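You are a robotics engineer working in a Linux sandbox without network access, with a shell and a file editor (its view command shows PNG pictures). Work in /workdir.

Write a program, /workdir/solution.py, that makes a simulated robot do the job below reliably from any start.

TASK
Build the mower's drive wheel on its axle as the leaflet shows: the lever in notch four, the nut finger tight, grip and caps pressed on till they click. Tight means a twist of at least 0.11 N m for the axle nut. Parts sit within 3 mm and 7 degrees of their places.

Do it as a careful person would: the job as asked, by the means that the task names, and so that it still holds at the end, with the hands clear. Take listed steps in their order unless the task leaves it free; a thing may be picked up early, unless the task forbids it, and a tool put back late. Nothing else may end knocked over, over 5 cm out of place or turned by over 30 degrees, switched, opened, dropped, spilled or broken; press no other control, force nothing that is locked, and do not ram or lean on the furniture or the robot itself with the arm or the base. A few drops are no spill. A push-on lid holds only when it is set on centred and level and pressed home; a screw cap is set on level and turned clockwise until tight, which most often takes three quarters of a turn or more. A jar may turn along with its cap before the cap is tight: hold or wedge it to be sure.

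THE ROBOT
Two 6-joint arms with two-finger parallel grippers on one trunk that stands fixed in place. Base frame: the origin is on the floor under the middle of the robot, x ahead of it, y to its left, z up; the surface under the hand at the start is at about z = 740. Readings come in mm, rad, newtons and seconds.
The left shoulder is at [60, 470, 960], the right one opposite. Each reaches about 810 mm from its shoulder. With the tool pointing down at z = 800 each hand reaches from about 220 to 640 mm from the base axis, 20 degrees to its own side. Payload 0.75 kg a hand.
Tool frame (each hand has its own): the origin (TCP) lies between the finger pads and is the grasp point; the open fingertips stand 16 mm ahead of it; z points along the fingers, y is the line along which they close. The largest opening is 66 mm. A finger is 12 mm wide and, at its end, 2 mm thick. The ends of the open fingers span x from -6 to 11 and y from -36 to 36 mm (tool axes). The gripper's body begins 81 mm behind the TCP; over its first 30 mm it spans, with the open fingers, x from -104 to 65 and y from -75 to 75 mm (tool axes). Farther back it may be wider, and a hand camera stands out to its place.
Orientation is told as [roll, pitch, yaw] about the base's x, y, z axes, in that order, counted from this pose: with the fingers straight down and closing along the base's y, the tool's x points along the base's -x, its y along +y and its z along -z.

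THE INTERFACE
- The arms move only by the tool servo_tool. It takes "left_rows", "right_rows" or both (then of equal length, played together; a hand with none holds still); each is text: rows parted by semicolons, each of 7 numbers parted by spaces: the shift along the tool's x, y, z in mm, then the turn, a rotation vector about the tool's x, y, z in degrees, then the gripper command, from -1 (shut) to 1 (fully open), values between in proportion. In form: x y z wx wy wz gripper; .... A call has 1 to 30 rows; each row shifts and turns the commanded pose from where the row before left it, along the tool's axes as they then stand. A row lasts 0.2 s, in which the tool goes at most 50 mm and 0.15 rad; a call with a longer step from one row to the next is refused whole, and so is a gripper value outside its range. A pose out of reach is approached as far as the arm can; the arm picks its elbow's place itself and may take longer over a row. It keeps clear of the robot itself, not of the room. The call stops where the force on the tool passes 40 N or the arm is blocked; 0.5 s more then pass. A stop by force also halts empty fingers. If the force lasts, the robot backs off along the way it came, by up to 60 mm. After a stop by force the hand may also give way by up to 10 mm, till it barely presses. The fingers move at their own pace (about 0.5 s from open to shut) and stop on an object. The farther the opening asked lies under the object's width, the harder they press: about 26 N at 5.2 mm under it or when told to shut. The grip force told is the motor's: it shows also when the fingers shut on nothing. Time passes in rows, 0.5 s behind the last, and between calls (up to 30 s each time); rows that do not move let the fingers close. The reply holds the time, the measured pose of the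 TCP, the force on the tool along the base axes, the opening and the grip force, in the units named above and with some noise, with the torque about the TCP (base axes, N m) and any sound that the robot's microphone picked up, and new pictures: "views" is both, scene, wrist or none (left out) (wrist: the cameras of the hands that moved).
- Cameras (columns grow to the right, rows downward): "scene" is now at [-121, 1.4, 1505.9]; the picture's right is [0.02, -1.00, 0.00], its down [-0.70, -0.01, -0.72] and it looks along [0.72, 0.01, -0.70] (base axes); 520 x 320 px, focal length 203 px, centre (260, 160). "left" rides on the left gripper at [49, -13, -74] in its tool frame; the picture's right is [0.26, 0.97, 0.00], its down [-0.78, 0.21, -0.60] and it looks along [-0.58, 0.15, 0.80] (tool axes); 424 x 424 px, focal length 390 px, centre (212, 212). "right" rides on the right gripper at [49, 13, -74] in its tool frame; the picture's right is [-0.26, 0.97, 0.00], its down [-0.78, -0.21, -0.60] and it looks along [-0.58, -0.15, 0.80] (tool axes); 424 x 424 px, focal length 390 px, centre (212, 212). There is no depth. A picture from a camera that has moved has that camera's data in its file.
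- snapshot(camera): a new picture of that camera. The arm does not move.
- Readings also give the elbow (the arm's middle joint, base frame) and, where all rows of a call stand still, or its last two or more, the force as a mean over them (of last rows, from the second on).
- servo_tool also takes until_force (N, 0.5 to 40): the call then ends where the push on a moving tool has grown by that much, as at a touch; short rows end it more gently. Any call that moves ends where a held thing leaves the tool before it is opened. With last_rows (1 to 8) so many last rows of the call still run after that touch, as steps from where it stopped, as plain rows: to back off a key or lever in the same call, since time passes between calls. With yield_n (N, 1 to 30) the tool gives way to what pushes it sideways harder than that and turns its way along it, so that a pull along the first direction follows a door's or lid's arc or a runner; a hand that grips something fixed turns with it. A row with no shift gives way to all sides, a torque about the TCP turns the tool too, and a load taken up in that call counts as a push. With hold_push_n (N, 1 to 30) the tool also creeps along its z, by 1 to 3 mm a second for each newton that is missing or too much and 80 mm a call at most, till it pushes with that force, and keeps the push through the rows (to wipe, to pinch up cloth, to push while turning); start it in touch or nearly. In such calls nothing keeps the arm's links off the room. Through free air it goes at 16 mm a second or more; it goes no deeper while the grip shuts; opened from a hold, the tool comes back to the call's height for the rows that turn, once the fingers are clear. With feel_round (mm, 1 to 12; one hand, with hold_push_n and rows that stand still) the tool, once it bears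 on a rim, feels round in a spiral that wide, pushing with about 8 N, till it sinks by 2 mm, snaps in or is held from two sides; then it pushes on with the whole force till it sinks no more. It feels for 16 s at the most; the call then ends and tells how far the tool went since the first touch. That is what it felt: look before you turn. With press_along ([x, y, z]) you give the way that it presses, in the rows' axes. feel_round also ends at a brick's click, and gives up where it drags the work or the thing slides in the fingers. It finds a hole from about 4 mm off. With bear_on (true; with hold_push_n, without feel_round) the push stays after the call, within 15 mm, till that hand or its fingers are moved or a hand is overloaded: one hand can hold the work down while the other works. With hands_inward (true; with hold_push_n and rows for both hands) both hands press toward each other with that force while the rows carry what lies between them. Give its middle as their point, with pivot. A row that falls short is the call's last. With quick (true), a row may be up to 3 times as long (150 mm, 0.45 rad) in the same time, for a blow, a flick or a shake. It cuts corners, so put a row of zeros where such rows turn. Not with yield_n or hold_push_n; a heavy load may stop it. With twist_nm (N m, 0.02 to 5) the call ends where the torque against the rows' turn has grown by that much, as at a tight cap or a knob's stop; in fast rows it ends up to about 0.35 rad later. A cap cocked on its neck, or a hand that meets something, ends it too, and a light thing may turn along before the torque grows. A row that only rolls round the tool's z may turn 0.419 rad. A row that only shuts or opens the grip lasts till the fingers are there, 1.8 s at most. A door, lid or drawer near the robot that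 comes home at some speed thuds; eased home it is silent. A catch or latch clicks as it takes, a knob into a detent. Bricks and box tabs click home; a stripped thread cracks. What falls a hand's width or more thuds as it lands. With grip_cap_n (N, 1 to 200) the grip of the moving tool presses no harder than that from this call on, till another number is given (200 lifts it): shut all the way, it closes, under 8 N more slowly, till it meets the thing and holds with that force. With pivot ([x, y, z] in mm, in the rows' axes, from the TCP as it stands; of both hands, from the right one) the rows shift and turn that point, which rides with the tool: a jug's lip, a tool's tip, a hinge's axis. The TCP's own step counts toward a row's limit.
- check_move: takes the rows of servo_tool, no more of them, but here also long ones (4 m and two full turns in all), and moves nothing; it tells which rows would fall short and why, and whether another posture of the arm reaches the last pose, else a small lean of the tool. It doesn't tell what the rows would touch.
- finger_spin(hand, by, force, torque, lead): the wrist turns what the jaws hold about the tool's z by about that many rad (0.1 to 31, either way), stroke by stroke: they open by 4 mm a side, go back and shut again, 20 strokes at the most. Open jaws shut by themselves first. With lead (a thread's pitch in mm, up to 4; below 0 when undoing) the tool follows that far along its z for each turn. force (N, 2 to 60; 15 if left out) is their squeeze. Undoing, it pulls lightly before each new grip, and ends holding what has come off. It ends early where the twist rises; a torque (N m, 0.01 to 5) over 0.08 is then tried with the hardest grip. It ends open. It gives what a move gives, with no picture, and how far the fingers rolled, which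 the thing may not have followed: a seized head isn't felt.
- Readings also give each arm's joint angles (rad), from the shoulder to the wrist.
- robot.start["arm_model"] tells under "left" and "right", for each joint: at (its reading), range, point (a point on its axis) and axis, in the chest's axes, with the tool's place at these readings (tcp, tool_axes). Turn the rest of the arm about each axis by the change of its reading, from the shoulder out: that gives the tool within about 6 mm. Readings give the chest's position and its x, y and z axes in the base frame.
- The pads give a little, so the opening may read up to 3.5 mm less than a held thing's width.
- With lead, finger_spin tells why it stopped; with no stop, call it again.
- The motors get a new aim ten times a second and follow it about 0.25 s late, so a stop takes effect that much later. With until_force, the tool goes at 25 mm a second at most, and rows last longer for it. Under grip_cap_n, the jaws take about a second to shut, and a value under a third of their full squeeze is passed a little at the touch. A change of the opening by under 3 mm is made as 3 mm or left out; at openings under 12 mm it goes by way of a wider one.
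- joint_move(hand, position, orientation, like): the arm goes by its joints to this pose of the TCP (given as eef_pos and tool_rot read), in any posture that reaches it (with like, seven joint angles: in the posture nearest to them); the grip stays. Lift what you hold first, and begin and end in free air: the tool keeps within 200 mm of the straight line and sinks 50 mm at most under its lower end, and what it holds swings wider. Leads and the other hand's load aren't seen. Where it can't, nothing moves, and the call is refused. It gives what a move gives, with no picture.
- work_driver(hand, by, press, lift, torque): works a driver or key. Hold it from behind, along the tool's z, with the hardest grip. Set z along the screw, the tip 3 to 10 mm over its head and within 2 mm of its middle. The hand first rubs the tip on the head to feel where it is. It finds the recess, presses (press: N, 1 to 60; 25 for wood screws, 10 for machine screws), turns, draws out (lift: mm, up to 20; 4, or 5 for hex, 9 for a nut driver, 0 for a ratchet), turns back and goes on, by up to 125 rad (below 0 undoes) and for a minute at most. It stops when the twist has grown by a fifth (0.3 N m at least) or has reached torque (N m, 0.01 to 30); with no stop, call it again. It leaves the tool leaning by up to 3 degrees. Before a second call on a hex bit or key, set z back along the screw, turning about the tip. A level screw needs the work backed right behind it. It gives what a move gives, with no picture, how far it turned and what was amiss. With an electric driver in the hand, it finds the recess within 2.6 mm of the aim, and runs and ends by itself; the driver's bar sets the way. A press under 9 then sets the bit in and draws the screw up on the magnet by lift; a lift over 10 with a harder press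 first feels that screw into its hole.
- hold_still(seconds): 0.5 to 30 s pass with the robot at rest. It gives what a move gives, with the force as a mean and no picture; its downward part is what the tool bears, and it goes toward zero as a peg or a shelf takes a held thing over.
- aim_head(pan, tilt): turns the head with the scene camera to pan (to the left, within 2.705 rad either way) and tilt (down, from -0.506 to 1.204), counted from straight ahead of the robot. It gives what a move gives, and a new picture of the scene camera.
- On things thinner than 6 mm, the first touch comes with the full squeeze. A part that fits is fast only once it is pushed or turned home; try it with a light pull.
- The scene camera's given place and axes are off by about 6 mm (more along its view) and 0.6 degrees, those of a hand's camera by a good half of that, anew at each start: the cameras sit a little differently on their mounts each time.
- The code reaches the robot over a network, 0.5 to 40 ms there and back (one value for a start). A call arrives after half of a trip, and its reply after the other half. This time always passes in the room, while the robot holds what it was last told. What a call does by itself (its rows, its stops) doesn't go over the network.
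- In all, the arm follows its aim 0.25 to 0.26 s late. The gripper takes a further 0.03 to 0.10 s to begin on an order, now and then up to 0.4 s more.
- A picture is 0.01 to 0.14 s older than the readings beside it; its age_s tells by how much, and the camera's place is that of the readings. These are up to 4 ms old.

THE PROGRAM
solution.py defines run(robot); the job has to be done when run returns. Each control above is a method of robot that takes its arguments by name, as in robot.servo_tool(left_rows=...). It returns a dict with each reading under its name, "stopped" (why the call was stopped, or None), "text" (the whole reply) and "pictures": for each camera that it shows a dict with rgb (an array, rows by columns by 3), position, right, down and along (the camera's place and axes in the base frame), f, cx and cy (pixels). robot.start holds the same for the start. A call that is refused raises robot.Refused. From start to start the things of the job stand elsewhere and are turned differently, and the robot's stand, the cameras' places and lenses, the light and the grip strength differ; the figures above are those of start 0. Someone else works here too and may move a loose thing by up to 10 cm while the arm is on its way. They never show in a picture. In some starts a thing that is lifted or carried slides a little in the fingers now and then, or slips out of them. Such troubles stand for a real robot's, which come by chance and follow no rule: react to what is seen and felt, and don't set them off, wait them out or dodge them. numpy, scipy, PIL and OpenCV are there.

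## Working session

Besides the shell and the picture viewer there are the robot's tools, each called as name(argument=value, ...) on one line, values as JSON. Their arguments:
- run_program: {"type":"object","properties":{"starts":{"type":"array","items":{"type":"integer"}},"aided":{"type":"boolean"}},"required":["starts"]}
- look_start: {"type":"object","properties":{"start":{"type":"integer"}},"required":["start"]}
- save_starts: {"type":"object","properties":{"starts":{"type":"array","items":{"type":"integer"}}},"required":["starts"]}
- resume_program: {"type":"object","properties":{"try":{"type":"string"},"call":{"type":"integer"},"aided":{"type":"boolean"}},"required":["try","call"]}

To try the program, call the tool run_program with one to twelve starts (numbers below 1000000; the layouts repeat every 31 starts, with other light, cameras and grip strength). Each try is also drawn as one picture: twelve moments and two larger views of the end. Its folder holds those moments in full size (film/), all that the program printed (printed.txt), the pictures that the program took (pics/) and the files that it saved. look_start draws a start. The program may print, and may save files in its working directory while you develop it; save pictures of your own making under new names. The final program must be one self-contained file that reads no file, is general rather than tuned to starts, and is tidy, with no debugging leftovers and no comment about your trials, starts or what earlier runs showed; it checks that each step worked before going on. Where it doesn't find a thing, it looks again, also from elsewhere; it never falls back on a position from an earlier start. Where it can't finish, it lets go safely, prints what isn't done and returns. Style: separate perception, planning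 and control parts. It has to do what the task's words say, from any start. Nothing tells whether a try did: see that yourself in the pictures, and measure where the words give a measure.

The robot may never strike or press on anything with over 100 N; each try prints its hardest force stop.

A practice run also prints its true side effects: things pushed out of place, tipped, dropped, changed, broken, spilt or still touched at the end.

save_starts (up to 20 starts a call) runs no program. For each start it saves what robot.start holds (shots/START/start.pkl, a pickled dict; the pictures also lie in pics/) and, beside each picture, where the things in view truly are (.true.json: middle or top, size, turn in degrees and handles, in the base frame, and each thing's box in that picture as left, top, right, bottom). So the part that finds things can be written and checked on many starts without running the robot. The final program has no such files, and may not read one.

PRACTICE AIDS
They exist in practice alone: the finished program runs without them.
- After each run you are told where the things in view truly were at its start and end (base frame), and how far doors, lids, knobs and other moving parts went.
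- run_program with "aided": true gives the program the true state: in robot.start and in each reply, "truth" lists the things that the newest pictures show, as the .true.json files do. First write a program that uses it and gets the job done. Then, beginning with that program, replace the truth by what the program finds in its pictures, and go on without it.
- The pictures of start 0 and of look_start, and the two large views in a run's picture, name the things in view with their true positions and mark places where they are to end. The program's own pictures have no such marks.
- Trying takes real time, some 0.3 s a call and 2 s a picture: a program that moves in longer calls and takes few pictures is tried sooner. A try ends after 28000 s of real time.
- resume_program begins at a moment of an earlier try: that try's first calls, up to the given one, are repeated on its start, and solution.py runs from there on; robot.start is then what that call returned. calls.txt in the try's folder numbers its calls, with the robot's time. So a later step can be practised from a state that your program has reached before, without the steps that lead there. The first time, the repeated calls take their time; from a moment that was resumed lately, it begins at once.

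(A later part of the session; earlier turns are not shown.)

```bash
cd /workdir && cat src/00_head.py src/05_kin.py src/50_arm.py
```

```text
"""Builds the mower's drive wheel on its axle, step by step as the leaflet shows.

Units are mm, rad and N. Poses are 4 x 4 matrices. The parts of this file:
geometry, shapes, perception, planning, control, and the job itself.
"""
import math
import re
from contextlib import suppress
from dataclasses import dataclass, field, replace
from functools import cache, cached_property, partial

import cv2
import numpy as np
from scipy.linalg import block_diag
from scipy.spatial import ConvexHull, cKDTree

TABLE = 740.0
TURN = 2 * math.pi
UP = np.array([0.0, 0.0, 1.0])
HANDS = ("left", "right")


# ====================================================================== geometry

def norm(v):
    return float(np.linalg.norm(v))


def unit(v):
    v = np.asarray(v, float)
    return v / np.maximum(np.linalg.norm(v, axis=-1, keepdims=True), 1e-12)


def wrap(angle, period=TURN):
    return (angle + period / 2) % period - period / 2


def rotation(vector):
    return cv2.Rodrigues(np.array(vector, float))[0]


def rotvec(R):
    skew = np.array([R[2, 1] - R[1, 2], R[0, 2] - R[2, 0], R[1, 0] - R[0, 1]]) / 2
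    sine, cosine = norm(skew), (np.trace(R) - 1) / 2
    if sine < 1e-4 and cosine < 0:
        return cv2.Rodrigues(np.ascontiguousarray(R))[0].ravel()
    return skew * (math.atan2(sine, cosine) / sine if sine > 1e-12 else 1.0)


def turn_about(axis, angle):
    """Rotations about a coordinate axis, for one angle or an array of them."""
    i, j = (axis + 1) % 3, (axis + 2) % 3
    R = np.zeros(np.shape(angle) + (3, 3))
    R[..., axis, axis] = 1
    R[..., i, i] = R[..., j, j] = np.cos(angle)
    R[..., j, i] = np.sin(angle)
    R[..., i, j] = -R[..., j, i]
    return R


turn_x, turn_y, turn_z = (partial(turn_about, axis) for axis in range(3))


def pose(position=(0, 0, 0), R=np.eye(3)):
    T = np.zeros(np.broadcast_shapes(np.shape(position)[:-1], R.shape[:-2]) + (4, 4))
    T[..., :3, :3], T[..., :3, 3], T[..., 3, 3] = R, position, 1
    return T


def inverse(T):
    return pose(-T[:3, :3].T @ T[:3, 3], T[:3, :3].T)


def carry(T, points):
    shift = T[..., None, :3, 3] if T.ndim > 2 else T[:3, 3]
    return np.asarray(points, float) @ np.swapaxes(T[..., :3, :3], -1, -2) + shift


def nudged(T, step):
    """T shifted by step[:3] and turned about its own origin by step[3:]."""
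    return pose(T[:3, 3] + step[:3], rotation(step[3:]) @ T[:3, :3])


def offset(T, origin):
    """The step that takes the pose origin to T."""
    return np.r_[T[:3, 3] - origin[:3, 3], rotvec(T[:3, :3] @ origin[:3, :3].T)]


def shifted(T, shift):
    return pose(T[..., :3, 3] + shift, T[..., :3, :3])


def heading(T):
    return math.atan2(T[1, 0], T[0, 0])


def angle_between(a, b):
    return math.acos(min(1.0, max(-1.0, float(unit(a) @ unit(b)))))


def swing(a, b):
    """The shortest rotation that takes direction a to direction b."""
    return rotation(unit(np.cross(a, b)) * angle_between(a, b))


def arc(radius, first, last, count, centre=(0, 0)):
    angles = np.radians(np.linspace(first, last, count))
    return np.c_[np.cos(angles), np.sin(angles)] * radius + centre



def grid(*axes):
    """All combinations of the values on some axes, as one flat array per axis."""
    return [values.ravel() for values in np.meshgrid(*axes, indexing="ij")]


def tool_axes(yaw, lean=0.0):
    """Fingers down, closing level; `lean` swings the fingertips toward the heading `yaw`."""
    return turn_z(yaw) @ turn_y(math.pi - lean)


class Linkage:
    """Kinematics of one arm: yaw, two pitch joints and a roll-pitch-roll wrist. Zero points straight up."""

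    def __init__(self, model, chest):
        point, at = np.array(model["point"], float), model["at"]
        self.shoulder = np.round(point[1] + chest)
        upper = point[3] - point[1]
        self.upper, self.fore = norm(upper), norm(point[5] - point[3])
        self.hand = norm(np.array(model["tcp"]) - point[5])
        self.crank = math.atan2(upper[:2] @ unit((point[5] - point[1])[:2]), upper[2]) - at[1]

    def chain(self, q):
        """The tool's pose, and a point on each joint's axis with that axis."""
        q = np.moveaxis(q, -1, 0)
        base = turn_z(q[0])
        fore = base @ turn_y(q[1] + q[2])
        rolled = fore @ turn_z(q[3])
        R = rolled @ turn_y(q[4]) @ turn_z(q[5])
        elbow = self.shoulder + (base @ turn_y(q[1] + self.crank))[..., 2] * self.upper
        wrist = elbow + fore[..., 2] * self.fore
        points = self.shoulder, self.shoulder, elbow, wrist, wrist, wrist
        axes = UP, base[..., 1], base[..., 1], fore[..., 2], rolled[..., 1], R[..., 2]
        return pose(wrist + R[..., 2] * self.hand, R), points, axes

    def tool(self, q):
        return self.chain(q)[0]

    def rates(self, q, point=None):
        """How a point that rides with the tool shifts and turns with each joint."""
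        T, points, axes = self.chain(q)
        point = T[:3, 3] if point is None else point
        return np.vstack([np.cross(axes, point - np.array(points)).T, np.transpose(axes)])

    def joints(self, T, least_bend=0.0):
        """The joint angles for tool poses; beyond reach, those of the arm with the least bend of its elbow."""
        x, y, z = np.moveaxis(T[..., :3, 3] - T[..., :3, 2] * self.hand - self.shoulder, -1, 0)
        out, yaw = np.hypot(x, y), np.arctan2(y, x)
        cosine = (out * out + z * z - self.upper ** 2 - self.fore ** 2) / (2 * self.upper * self.fore)
        bend = np.arccos(np.clip(cosine, -1, math.cos(least_bend)))
        raised = np.arctan2(out, z) - np.arctan2(self.fore * np.sin(bend), self.upper + self.fore * np.cos(bend))
        M = turn_y(-raised - bend) @ turn_z(-yaw) @ T[..., :3, :3]
        return np.stack([yaw, raised - self.crank, bend + self.crank, np.arctan2(M[..., 1, 2], M[..., 0, 2]),
                         np.arccos(np.clip(M[..., 2, 2], -1, 1)), np.arctan2(M[..., 2, 1], -M[..., 2, 0])], -1)

    def bearing(self, point):
        return math.atan2(point[1] - self.shoulder[1], point[0] - self.shoulder[0])


# ====================================================================== control: the arms

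class Trouble(Exception):
    """A step did not work out; the message says what was seen or felt."""


def read_pose(reading, side):
    roll, pitch, yaw = reading[side + "_tool_rot"]
    return pose(reading[side + "_eef_pos"], turn_z(yaw) @ turn_y(pitch) @ turn_x(roll) @ turn_y(math.pi))


class Arm:
    """One arm. Poses are true ones: the readings corrected by the gauge.

    The joints sag and stop short of their aim, so each aim is led by a margin, which is refined as the arm moves.
    They are also soft, so a force is made by aiming beyond where they stand.
    """

    # Per joint: a fixed share, and a share for each mm by which the hand's weight hangs out from the joint.
    SAG = np.array([[0, -2, 6.5, 0, 0, 0], [0, 0.054, 0, 0.052, 0.063, 0]]) / 1000
    SLACK = np.array([[2.6, 5.9, 7.5, 2.3, 3.4, 3.5], [0, 0.028, 0, 0.03, 0.009, 0]]) / 1000
    STIFFNESS = np.array([140, 245, 340, 72, 180, 50]) * 1000.0

    def __init__(self, rig, side):
        self.rig, self.side = rig, side
        start = rig.reading
        self.linkage = Linkage(start["arm_model"][side], np.array(start["chest position"]))
        self.aim = read_pose(start, side)
        self.gauge = Gauge(self.linkage, self.aim, start["pictures"][side])
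        self.learnt = np.zeros((2, 6))
        self.way = np.zeros(6)
        self.opening, self.stop = OPENING, None

    @property
    def read_joints(self):
        return self.linkage.joints(read_pose(self.rig.reading, self.side))

    @property
    def joints(self):
        return self.read_joints + self.gauge.trim

    @property
    def tool(self):
        return self.linkage.tool(self.joints)

    @property
    def width(self):
        return float(self.rig.reading[self.side + "_gripper_width"])

    @property
    def load(self):
        """How hard the tool presses down."""
        reading = self.rig.reading
        return float((reading.get(self.side + "_mean force") or reading[self.side + "_contact_force"])[2])

    def view(self):
        """What the hand's camera shows now."""
        if self.side not in self.rig.reading.get("pictures", {}):
            self.play([], 1, picture=True)
        return HandView(self.rig.reading["pictures"][self.side], self.gauge, self.read_joints, self.width)

    def margins(self, q, way):
        """How far the aim has to lead each joint that goes down (-1), up (1) or is to bear no force (0)."""
        overhang = -self.linkage.rates(q, carry(self.linkage.tool(q), (0, 0, -110)))[2]
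        slack = self.SLACK[0] + self.SLACK[1] * abs(overhang) + (self.learnt[1] - self.learnt[0]) / 2
        return self.learnt.mean(0) - self.SAG[0] - self.SAG[1] * overhang + way * slack

    def sync(self):
        """Aims the arm at where it stands; needed wherever the rows sent so far don't tell its aim."""
        self.aim = self.linkage.tool(self.read_joints + self.margins(self.joints, 0))
        self.way = np.zeros(6)
        R = self.aim[:3, :3] @ turn_y(math.pi)
        angles = [math.atan2(R[2, 1], R[2, 2]), -math.asin(R[2, 0]), math.atan2(R[1, 0], R[0, 0])]
        before, n = self.tool, _N[0]  #D
        with suppress(self.rig.robot.Refused):
            self.rig.call("joint_move", hand=self.side, position=self.aim[:3, 3].tolist(), orientation=angles,
                          like=list(self.rig.reading[self.side + "_joint angles"]))
        note("    sync", "REFUSED" if n == _N[0] else "", offset(self.tool, before)[:3])  #D

    def send(self, aims, **options):
        rows = []
        for aim in aims:
            step = inverse(self.aim) @ aim
            numbers = np.r_[step[:3, 3], np.degrees(rotvec(step[:3, :3])), 2 * self.opening / OPENING - 1]
            rows.append(" ".join(f"{n:.4f}" for n in numbers))
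            self.aim = aim
        self.stop = self.rig.call("servo_tool", **{self.side + "_rows": ";".join(rows)}, **options)["stopped"]
        if self.stop or "feel_round" in options:
            self.sync()
        return not self.stop

    def play(self, aims, rest=0, picture=False, **options):
        """Sends the aims as rows, then `rest` rows that stand still. True unless the robot stopped the move."""
        steps, last = [], self.aim
        for aim in aims:
            step = offset(aim, last)
            count = max(1, math.ceil(max(norm(step[:3]) / 48, norm(step[3:]) / 0.145)))
            steps += [nudged(last, step * (i + 1) / count) for i in range(count)]
            last = aim
        steps += [last] * rest
        for first in range(0, len(steps), 30):
            views = {"views": "wrist"} if picture and first + 30 >= len(steps) else {}
            if not self.send(steps[first:first + 30], **views, **options):
                return False
        return True

    def follow(self, goals, free=True, picture=False, **options):
        """Takes the joints through the goals. In free air the margins are refined by where they end."""
        start = reached = self.joints
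        aims, margin = [], self.linkage.joints(self.aim) - self.read_joints
        for goal in goals:
            moves = abs(goal - reached) > 0.0009
            self.way = np.where(moves, np.sign(goal - reached), self.way)
            reached = np.where(moves, goal, reached)
            margin = np.where(moves | (self.way == 0), self.margins(reached, self.way), margin)
            aims.append(self.linkage.tool(reached - self.gauge.trim + margin))
        if not self.play(aims, 2 if picture else 1, picture, **options):
            return False
        MOVES.append((self.side, self.linkage.joints(self.aim), self.read_joints, self.way.copy(), reached - start, reached - self.joints, free, _N[0]))  #D
        if free:
            miss = np.clip(reached - self.joints, -0.012, 0.012) * (reached != start)
            self.learnt += miss * np.array([np.where(self.way < 0, 0.35, 0.1), np.where(self.way > 0, 0.35, 0.1)])
            self.learnt = np.clip(self.learnt, -0.02, 0.02)
        return True

    def slide(self, goal, step=12.0, **options):
        return self.follow(straight_line(self.linkage, self.tool, goal, step), **options)

    def aims_at(self, point, height):
        """Where a point of the tool would come to at that height, if the shoulder joint alone lowered it."""
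        place = carry(self.tool, point)
        way = self.linkage.rates(self.joints, place)[:3, 1]
        return place + way * (height - place[2]) / way[2]

    def line_up(self, point, target, tolerance, turn=None, rounds=6):
        """Brings a point of the tool onto the line along which it will dip to the target.

        This is left to the wrist, whose joints move in the finest steps. `turn` tells how far the tool is
        yet to turn about the vertical.
        """
        for _ in range(rounds):
            miss = np.r_[target - self.aims_at(point, target[2]), 0, 0, turn() if turn else 0]
            note("    line up", miss[:2], miss[5] * 57)  #D
            if norm(miss[:2]) < tolerance and abs(miss[5]) < 0.006:
                break
            rates = self.linkage.rates(self.joints, carry(self.tool, point))
            care = weights(0.2, 0.2, 1.5, 0.01, 0.01, 0.002 if turn else 0.01)
            coarse = max(0.0004, 0.0003 * norm(miss) ** 2)
            change = np.linalg.solve(rates.T @ care @ rates + weights(coarse, coarse, coarse, 0.03, 0.03, 0.03),
                                     rates.T @ care @ miss)
            if self.load > 9 or not self.follow([self.joints + change * 0.5, self.joints + change]):
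                break

    def dip(self, point, height, **options):
        """Takes a point of the tool to a height by the shoulder joint alone: its way is then exact, however it jerks."""
        place = carry(self.tool, point)
        angle = (height - place[2]) / self.linkage.rates(self.joints, place)[2, 1]
        shares = eased(abs(height - place[2]), 3.0)
        return self.follow(self.joints + np.outer(shares, (0, angle, 0, 0, 0, 0)), **options)

    def feel(self, width, force=4.0):
        """Sinks straight down till the tool bears, feels round for a way on, and sinks till it bears again."""
        lower = self.linkage.joints(shifted(self.tool, -25 * UP)) - self.gauge.trim
        down = unit(self.linkage.tool(lower)[:3, 3] - self.linkage.tool(self.read_joints)[:3, 3]) @ self.aim[:3, :3]
        self.send([self.aim] * 3, hold_push_n=force, feel_round=width, press_along=down.tolist())

    def push(self, point, force, rows=5, rest=2):
        """Leans on what a point of the tool touches, with about this force beyond the friction."""
        give = self.linkage.rates(self.joints, carry(self.tool, point))[:3].T @ force / self.STIFFNESS
        goal = self.read_joints + give + self.margins(self.joints, np.clip(give / 0.004, -1, 1))
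        self.way = np.zeros(6)
        return self.play(self.linkage.tool(np.linspace(self.linkage.joints(self.aim), goal, rows + 1)[1:]), rest)

    def press(self, point, force, done, along=-UP):
        """Presses down harder and harder, till `done` says so, or till the tool sinks no more under this force."""
        asked, sunk = 0.0, 0.0
        for _ in range(18):
            if done() or (self.load > force - 2.5 or asked > 1.2 * force) and sunk < 0.4:
                break
            asked += np.clip(0.8 * (force - self.load), 0, 6 if sunk < 1.5 else 1)
            before = carry(self.tool, point)[2]
            pressed = self.push(point, asked * along, rows=4, rest=3)
            sunk = before - carry(self.tool, point)[2]
            PUSHES.append((self.side, self.linkage.joints(self.aim) - self.read_joints - self.margins(self.joints, 0), self.read_joints, self.rig.reading, asked, pressed))  #D
            note("    press", round(asked), carry(self.tool, point), np.array(self.rig.reading[self.side + "_contact_force"]), self.load, self.rig.clicks)  #D
            if not pressed:
                break

    def relax(self):
        """Takes all push off the tool, leaving it where it is."""
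        for _ in range(2):
            start = self.joints
            self.push((0, 0, 0), np.zeros(3), rows=3, rest=0)
            if abs(self.joints - start).max() < 0.004:
                break

    def set_opening(self, opening):
        self.opening = float(np.clip(opening, 0, OPENING))
        self.play([], 2)


class Rig:
    """The robot with its newest reading."""

    def __init__(self, robot):
        self.robot, self.reading = robot, robot.start
        self.arms = {side: Arm(self, side) for side in HANDS}
        self.clicks = 0

    def call(self, name, **arguments):
        self.reading = getattr(self.robot, name)(**arguments)
        self.clicks += bool(re.search("heard:.*(snap|click)", self.reading["text"]))
        return self.reading
```

```bash
cd /workdir && cat src/14_things.py src/12_bulk.py src/40_plan.py
```

```text
# ====================================================================== the things of the job

# The fixture's frame: origin on the table under the axle, x toward the middle notch.
PLATE_TOP, PEG_TOP, SHAFT_STEP, SHAFT_TOP, SHOULDER, AXLE_TOP, SHAFT_X = 18.0, 27.1, 51.6, 57.6, 80.0, 95.2, -42.0
PLATE = np.vstack([arc(119.8, -33.7, 33.7, 9), arc(14.0, 42.2, 114.5, 6, (78.4, 71.0)),
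                   arc(25.9, 114.5, 245.5, 13, (-48.1, 0)), arc(14.0, -114.5, -42.2, 6, (78.4, -71.0))])
FOOT = oblong(-91.9, 52.2, -61.9, 61.9)
PEGS = arc(107.9, -40, 40, 6)
FIXTURE = Shape(
    Slab(PLATE, 14.5, PLATE_TOP), Slab(FOOT, 0, 5.7, underside=False),
    *(Turned([(4.95, PLATE_TOP), (4.95, 24.7), (3.4, PEG_TOP), (0, PEG_TOP)], peg) for peg in PEGS),
    Turned([(6.2, PLATE_TOP), (6.2, 78.7), (4.9, SHOULDER), (4.9, 93.5), (3.65, AXLE_TOP), (0, AXLE_TOP)]),
    Turned([(5.9, PLATE_TOP), (5.9, 50.2), (4.4, SHAFT_STEP), (4.4, 56.4), (3.5, SHAFT_TOP), (0, SHAFT_TOP)],
           (SHAFT_X, 0), faint=(0,)),
    Turned([(13.7, PLATE_TOP), (13.7, 25.5), (10.5, 25.5), (10.5, PLATE_TOP)], (SHAFT_X, 0), faint=(3,)))
FIXTURE_BULK = [Block(PLATE, PLATE_TOP), Block(FOOT, 10), Round(6.3, AXLE_TOP), Round(6, SHAFT_TOP, (SHAFT_X, 0)),
                Round(13.8, 25.5, (SHAFT_X, 0)), *(Round(5, PEG_TOP, peg) for peg in PEGS)]
# Beside the fixture stand the leaflet's board and, far to the right, the things of another job.
SURROUNDINGS = [Block(oblong(-230, 230, 275, 450), 275), Block(oblong(620, 1200, -250, 450), 90)]
OWN_STAND = [Block(oblong(-300, 187, -650, 650), 836), Round(65, 1020, (60, 470)), Round(65, 1020, (60, -470))]

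OPENING = 66.0
# Cross sections of a finger in the tool's frame: z, the span of x, and the span of y outside the opening.
FINGER = ((16.3, -1.9, 8.2, 0, 1.8), (-40, -21.6, 19.6, 5.2, 25.7), (-50, -25, 23.5, 6, 27), (-62, -25, 23.5, 7, 27))


def finger_shape(opening):
    return Shape(*(Wedge([(x, side * (opening / 2 + y), z) for z, x0, x1, y0, y1 in FINGER
                          for x in (x0, x1) for y in (y0, y1)]) for side in (-1, 1)))


@dataclass(eq=False)
class Kind:
    """A kind of part. Its frame has the origin in the middle of its underside as built in, and z along its bore."""
    name: str
    shape: Shape
    radius: float
    height: float
    level: float              # the height of the edges that show best from above
    tint: tuple               # least and most red, least and most blue, against the table's colour
    width: float              # across the place where it is held
    low: float                # how far down the fingertips may come
    at: float = 0.0           # where along x it is held
    sides: int = 0            # from how many sides it can be held; 0 for any
    period: float = 0.0       # the least turn about z after which it looks the same; 0 if it is round
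    reversible: bool = False
    bulk: list = None

    def __post_init__(self):
        self.bulk = self.bulk or [Round(self.radius, self.height)]

    @property
    def keyed(self):
        return self.period == TURN


@dataclass(eq=False)
class Rest:
    """A way for a part to lie on the table: `frame` is its pose above a point of the table."""
    kind: Kind
    frame: np.ndarray
    shape: Shape
    level: float
    period: float
    bulk: list
    stays: bool = False       # the bulk is a stand's, which stays when the part is taken


def ring(radius, bore, height, chamfer=0.0):
    top = [(radius, height), (bore, height)]
    if chamfer:
        top = [(radius, height - chamfer), (radius - chamfer, height), (bore + chamfer, height), (bore, height - chamfer)]
    return Shape(Turned([(radius, 0), *top, (bore, 0), (radius, 0)], faint=(len(top) + 2,)))


def teeth(count, flank):
    tooth = np.array([(r, -half) for r, half in flank] + list(flank[::-1]))
    return np.vstack([tooth @ turn_z(TURN * i / count)[:2, :2].T for i in range(count)])


GREY, BRASS = (0.05, 0.45, -0.1, 0.35), (0.2, 0.8, -1.2, -0.2)
LEVER_POST, LEVER_THICKNESS = 133.3, 7.6
LEVER = Kind(
    "height lever",
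    Shape(Slab(np.vstack([arc(14.05, 40, 320, 17), arc(9.05, -90, 90, 9, (133.7, 0))]), 0, LEVER_THICKNESS, [(0, 0, 6.5)]),
          Turned([(4.4, LEVER_THICKNESS), (4.4, 24.9), (3.6, 25.7), (0, 25.7)], (LEVER_POST, 0))),
    143, 26, 7.6, GREY, width=18.1, low=1.0, at=20, sides=2, period=TURN,
    bulk=[Round(14, 7.6), Block(oblong(0, 143, -9, 9), 7.6), Round(4.5, 26, (LEVER_POST, 0))])
LEVER_BY_POST = replace(LEVER, width=8.8, low=11, at=LEVER_POST, sides=0)
BUSHING = Kind("bronze bushing", ring(9.87, 6.17, 15.9, 0.7), 10, 16, 16, BRASS, width=20, low=8.5, reversible=True)
SHIELD = Kind(
    "dust shield",
    Shape(Slab(arc(57.1, 0, 352.5, 48), 0, 2, [(SHAFT_X, 0, 10.45), (0, 0, 6.55)]),
          Turned([(10.65, 2), (10.65, 14.6), (6.55, 14.6), (6.55, 0)], faint=(3,))),
    57, 15, 2, GREY, width=21.5, low=4.5, period=TURN, bulk=[Round(57, 2), Round(10.8, 15)])
GRIP = Kind(
    "lever grip",
    Shape(Turned([(4.4, 19), (4.4, 1.2), (5.6, 0), (10, 0), (11.05, 1.05), (11.05, 24), (7, 28.2), (0, 28.2)], faint=(0,))),
    11, 28, 26, (0.15, 0.8, -2, -0.1), width=22, low=9)
BEARING = Kind(
    "ball bearing",
    Shape(Turned([(13.8, 0), (13.8, 8.5), (11.9, 8.5), (8.85, 8.5), (6.55, 8.5), (6.55, 0), (13.8, 0)], faint=(6,))),
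    14, 8.7, 8.5, (0.35, 0.9, -0.1, 0.3), width=28, low=3.5, reversible=True)
BRONZE_WASHER = Kind("bronze washer", ring(11.85, 6.45, 2.9), 12, 3, 3, BRASS, width=24, low=-1.5, reversible=True)
SLEEVE = Kind("spacer sleeve", ring(8.4, 6.45, 19.7), 8.5, 20, 20, (0, 0.33, -0.1, 0.3), width=17, low=9, reversible=True)
GEAR = Kind(
    "pinion gear", Shape(Slab(teeth(14, [(11.3, 1.3), (13.85, 1.25), (15.6, 0.45)]), 0, 13.9, [(0, 0, 6.2)])),
    15.7, 14, 14, GREY, width=31, low=4, period=TURN / 14, reversible=True)
PINION_CAP = Kind(
    "pinion cap", Shape(Turned([(4.5, 6), (4.5, 0), (8.5, 0), (8.5, 7.4), (7.85, 8.5), (0, 8.5)], faint=(0,))),
    8.5, 8.4, 8, (-0.6, 0.2, 0.3, 1.2), width=17, low=1.8)
WHEEL = Kind(
    "drive wheel",
    Shape(Turned([(87, 0), (93, 6), (93, 34), (87, 41), (61.5, 41), (58, 41), (58, 33), (18.65, 33), (18.65, 45),
                  (14.1, 45), (14.1, 39), (8.9, 39), (8.9, 0)], faint=(0, 1, 2, 3, 12))),
    94, 46, 41, GREY, width=37.3, low=37, bulk=[Round(94, 42, inner=57), Round(94, 35), Round(18.7, 45.5)])
STEEL_WASHER = Kind("steel washer", ring(10.75, 5.65, 2.25), 11, 2.3, 2, GREY, width=22, low=-1, reversible=True)
NUT = Kind("axle nut", Shape(Slab(arc(9.6, 0, 300, 6), 0, 9.8, [(0, 0, 5.25)])), 9.8, 10, 10, BRASS,
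           width=17, low=2.5, sides=6, period=TURN / 6, reversible=True)
HUB_CAP = Kind(
    "hub cap", Shape(Turned([(19, 30), (19, 0), (22.9, 0), (22.9, 33.6), (19.9, 36.7), (0, 36.7)], faint=(0,))),
    23, 37, 35, (0.7, 3, -0.4, 0.5), width=46, low=17)


@cache
def upright(kind):
    return Rest(kind, np.eye(4), kind.shape, kind.level, kind.period, kind.bulk)


@cache
def on_side(kind):
    frame = pose((-kind.height / 2, 0, kind.radius), turn_y(math.pi / 2))
    bulk = [Block(oblong(-kind.height / 2, kind.height / 2, -kind.radius, kind.radius), 2 * kind.radius)]
    return Rest(kind, frame, Shape(*kind.shape.solids, frame=frame), kind.radius + 2, TURN, bulk)


def on_stand(kind, neck, peg):
    seat = 14.0
    stand = Turned([(16.9, -seat), (16.9, 3.3 - seat), (neck, 3.3 - seat), (neck, 0), (peg, 0), (peg, 3.7),
                    (peg - 1.05, 5), (0, 5)], faint=(4,))
    frame = pose(seat * UP)
    return Rest(kind, frame, Shape(stand, *kind.shape.solids, frame=frame), seat + kind.height, 0.0,
                [Round(17, 3.5), Round(neck, seat + 5)], stays=True)


LAID_OUT = [upright(kind) for kind in (WHEEL, SHIELD, LEVER, HUB_CAP, BEARING, GEAR, BUSHING, SLEEVE, PINION_CAP, NUT)]
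LAID_OUT += [on_side(GRIP), on_stand(BRONZE_WASHER, 8.1, 5.65), on_stand(STEEL_WASHER, 7.45, 4.7)]


def ways_to_lie(kinds):
    """How parts may lie that have been moved or have fallen."""
    rests = [rest for rest in LAID_OUT if rest.kind in kinds]
    rests += [upright(kind) for kind in (GRIP, BRONZE_WASHER, STEEL_WASHER) if kind in kinds]
    return rests + [on_side(kind) for kind in (BUSHING, SLEEVE, HUB_CAP) if kind in kinds]


@dataclass(eq=False)
class Step:
    """One part of the leaflet, with its seat in the fixture's frame."""
    kind: Kind
    seat: np.ndarray
    ledges: tuple             # the heights of its underside at which it meets something unless it is well centred
    key: float = None         # the height at which it meets something unless it is turned right
    tamp: float = None        # the opening with which the fingertips press it home
    short: float = 0.0        # how far above its seat the fingers let it go
    clicks: bool = False

    @property
    def depth(self):
        return self.ledges[0] - self.seat[2, 3]


NOTCH_FOUR = turn_z(math.radians(-16))
ON_AXLE, ON_SHAFT = (AXLE_TOP, SHOULDER), (SHAFT_TOP, SHAFT_STEP)
STEPS = [
    Step(LEVER, pose((0, 0, PLATE_TOP), NOTCH_FOUR), ON_AXLE, key=PEG_TOP),
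    Step(BUSHING, pose((SHAFT_X, 0, PLATE_TOP)), ON_SHAFT, tamp=14, short=6),
    Step(SHIELD, pose((0, 0, 26)), ON_AXLE, key=34),
    Step(GRIP, pose(NOTCH_FOUR @ (LEVER_POST, 0, 26)), (44,), tamp=0, short=1.5, clicks=True),
    Step(BEARING, pose((0, 0, 41)), ON_AXLE, tamp=19, short=34),
    Step(BRONZE_WASHER, pose((SHAFT_X, 0, 34)), ON_SHAFT, short=1),
    Step(SLEEVE, pose((0, 0, 50)), ON_AXLE, short=1),
    Step(GEAR, pose((SHAFT_X, 0, 37)), ON_SHAFT),
    Step(PINION_CAP, pose((SHAFT_X, 0, SHAFT_STEP)), (SHAFT_TOP,), tamp=0, short=1.5, clicks=True),
    Step(WHEEL, pose((0, 0, 30.3)), (AXLE_TOP, 70), key=45),
    Step(BEARING, pose((0, 0, 70)), ON_AXLE, tamp=18, short=5),
    Step(STEEL_WASHER, pose((0, 0, 80)), (AXLE_TOP,), short=3),
    Step(NUT, pose((0, 0, 82)), (AXLE_TOP,)),
    Step(HUB_CAP, pose((0, 0, 64)), (75,), tamp=0, short=2, clicks=True),
]


class Round:
    """The room that an upright disc or ring takes, from the table up to `top`."""

    def __init__(self, radius, top, at=(0, 0), inner=-math.inf):
        self.radius, self.top, self.at, self.inner = radius, top, np.array(at, float), inner

    def placed(self, T):
        at = carry(T, [*self.at, self.top])
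        return Round(self.radius, at[2], at[:2], self.inner)

    def gaps(self, points):
        out = np.hypot(points[..., 0] - self.at[0], points[..., 1] - self.at[1])
        return np.maximum(np.maximum(out - self.radius, self.inner - out), points[..., 2] - self.top)


class Block:
    """The room that a convex outline takes, from the table up to `top`."""

    def __init__(self, corners, top):
        self.corners, self.top = np.array(corners, float), top
        self.at = self.corners.mean(0)
        self.radius = float(np.linalg.norm(self.corners - self.at, axis=1).max())
        self.sides = ConvexHull(self.corners).equations

    def placed(self, T):
        corners = carry(T, np.c_[self.corners, np.full(len(self.corners), self.top)])
        return Block(corners[:, :2], corners[:, 2].max())

    def gaps(self, points):
        out = (points[..., :2] @ self.sides[:, :2].T + self.sides[:, 2]).max(-1)
        return np.maximum(out, points[..., 2] - self.top)


def oblong(x0, x1, y0, y1):
    return [(x0, y0), (x1, y0), (x1, y1), (x0, y1)]


def footprint(bulks, margin, spacing):
    """Points of the plane z = 0 that cover some bulks, widened by a margin."""
    points = []
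    for bulk in bulks:
        if isinstance(bulk, Round):
            for radius in np.arange(bulk.radius + margin, 0, -spacing):
                points.append(arc(radius, 0, 360, 2 + math.ceil(TURN * radius / spacing), bulk.at)[1:])
        else:
            low, high = bulk.corners.min(0) - margin, bulk.corners.max(0) + margin
            points.append(np.transpose(grid(*(np.linspace(a, b, 1 + math.ceil((b - a) / spacing))
                                              for a, b in zip(low, high)))))
    return np.pad(np.vstack(points), ((0, 0), (0, 1)))


# ====================================================================== planning: room and reach

LEAST_BEND = 0.2
JOINT_LOW = np.array([-2.1, -1.3, LEAST_BEND + 0.21, -2.4, 0.2, -3.0])
JOINT_HIGH = np.array([2.1, 1.19, 2.85, 2.4, 2.15, 3.0])
JOINT_RESERVE = np.array([0.1, 0.05, 0.15, 0.2, 0.1, 0.15])
JOINT_ARMS = np.array([600, 600, 500, 330, 330, 300])


def rim_points(x0, x1, y0, y1, z, spacing):
    corners = np.array(oblong(x0, x1, y0, y1), float)
    sides = [np.linspace(a, b, math.ceil(norm(b - a) / spacing), endpoint=False)
             for a, b in zip(corners, np.roll(corners, -1, 0))]
    return np.c_[np.vstack(sides), np.full(sum(map(len, sides)), z)]


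def hand_points(opening):
    """Points on the gripper in the tool's frame, and the room that each is to keep."""
    table = np.array(FINGER + ((-80, -25, 23.5, 7, 42),))[::-1]
    finger = np.vstack([rim_points(*(np.interp(z, table[:, 0], column) for column in table.T[1:]), z, spacing)
                        for z, spacing in ((16.3, 4), (11, 5), (4, 6), (-5, 8), (-16, 10), (-28, 12), (-40, 12),
                                           (-52, 12), (-66, 14), (-80, 14))]) + (0, opening / 2, 0)
    body = [rim_points(-35, 35, -75, 75, z, 16) for z in (-81, -120)]
    body += [rim_points(-104, -60, -24, 24, -81, 15), rim_points(-104, -60, -24, 24, -135, 24),
             rim_points(36, 65, -28, 28, -62, 15), rim_points(36, 65, -28, 28, -92, 28),
             rim_points(-40, 40, -40, 40, -200, 40)]
    points = np.vstack([finger, finger * (1, -1, 1), *body])
    return points, np.interp(-points[:, 2], (-16.3, 0, 40, 80), (0, 1.5, 4, 7))


def finger_points(opening, spare):
    """Points that lie `spare` outside the fingers' ends, and the room that each is to keep."""
    table = np.array(FINGER)[::-1]
    rims = []
    for z in (16.3, 8, -4):
        x0, x1, y0, y1 = (np.interp(z, table[:, 0], column) for column in table.T[1:])
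        rims.append(rim_points(x0 - spare, x1 + spare, y0, y1 + spare, z - 0.6 * spare, 5))
    finger = np.vstack(rims) + (0, opening / 2, 0)
    return np.vstack([finger, finger * (1, -1, 1)]), np.zeros(2 * len(finger))


def clearance(poses, points, room, obstacles):
    """For each pose, the least gap of the points to the table and the obstacles, less the room they keep."""
    placed = carry(poses, points)
    least = (placed[..., 2] - TABLE - room).min(-1)
    low, high = placed.reshape(-1, 3).min(0) - 30, placed.reshape(-1, 3).max(0) + 30
    for thing in obstacles:
        if thing.top > low[2] and np.all((thing.at > low[:2] - thing.radius) & (thing.at < high[:2] + thing.radius)):
            least = np.minimum(least, (thing.gaps(placed) - room).min(-1))
    return least


def in_reach(q, reserve=1.0):
    return ((q > JOINT_LOW + reserve * JOINT_RESERVE) & (q < JOINT_HIGH - reserve * JOINT_RESERVE)).all(-1)


def strain(q):
    """How awkward a posture is: a stretched elbow, a straight wrist, joints near their ends."""
    return (np.maximum(0, 0.9 - q[..., 2]) * 3 + np.maximum(0, 0.6 - q[..., 4]) * 3
            + np.maximum(0, abs(q[..., 5]) - 2.2) + 0.15 * abs(q[..., 3]))


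def viewpoints(gauge, target, distances, obstacles):
    """Postures whose camera sees the target between the open fingers, and how far off plumb each looks at it."""
    turn, lean, distance = grid(np.radians(np.arange(-150, 151, 15)), np.radians(np.arange(-35, 41, 7.5)), distances)
    R = tool_axes(gauge.linkage.bearing(target) + turn, lean)
    eye = gauge.mount[:3, 3]
    sight = unit((0, 0, 8) - eye)
    poses = pose(target - R @ eye - R @ sight * distance[:, None], R)
    q = gauge.linkage.joints(poses)
    good = in_reach(q)
    if good.any():
        good[good] = clearance(poses[good], *hand_points(OPENING), obstacles) > 12
    return q[good], np.arccos(-(R @ sight)[good, 2]), distance[good]


def spread_out(postures, first, count):
    """Postures as unlike each other as can be, in an order that keeps the way short."""
    chosen = [first]
    while len(chosen) < count:
        apart = np.linalg.norm((postures[:, None] - np.array(chosen)) * (2, 2, 2, 1, 1.5, 0.7), axis=-1).min(1)
        chosen.append(postures[np.argmax(apart)])
    tour = [chosen.pop(0)]
    while chosen:
        tour.append(chosen.pop(int(np.argmin([abs((q - tour[-1]) * JOINT_ARMS).max() for q in chosen]))))
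    return tour


def eased(length, step):
    """Shares of a way, from rest to rest, with no step longer than `step`."""
    count = max(1, math.ceil(length / step))
    speeds = np.minimum(1, (np.minimum(np.arange(count + 2), np.arange(count + 2)[::-1]) + 1) / 2)
    return np.cumsum(speeds) / speeds.sum() if count > 1 else np.array([1.0])


def joint_line(start, goal, step):
    return start + (goal - start) * eased(abs((goal - start) * JOINT_ARMS).max(), step)[:, None]


def straight_line(linkage, start, goal, step):
    change = offset(goal, start)
    shares = eased(max(norm(change[:3]), norm(change[3:]) * 200), step)
    return linkage.joints(np.array([nudged(start, change * share) for share in shares]), LEAST_BEND)


def route(linkage, start, goal, points, room, obstacles, step=40.0):
    """Joint angles from one posture to another: straight up as far as needed, across, and straight down."""
    ends = linkage.tool(np.array([start, goal]))
    needed = min(14.0, clearance(ends, points, room, obstacles).min() - 2)
    far = norm(ends[1, :2, 3] - ends[0, :2, 3]) > 120
    least = np.maximum(0, TABLE + 58 - carry(ends, points)[..., 2].min(1)) * far
    for height in (0, *(TABLE + np.arange(50, 330, 25))):
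        rises = np.maximum(least, height - ends[:, 2, 3])
        if height and np.all(rises == least):
            continue
        over = shifted(ends, rises[:, None] * UP)
        across = linkage.joints(over, LEAST_BEND)
        if clearance(linkage.tool(joint_line(*across, 12)), points, room, obstacles).min() > needed:
            break
    legs = [straight_line(linkage, ends[0], over[0], step * 0.6)] if rises[0] > 1 else []
    legs.append(joint_line(*across, step))
    if rises[1] > 1:
        legs.append(straight_line(linkage, over[1], ends[1], step * 0.6))
    return np.vstack(legs)
```

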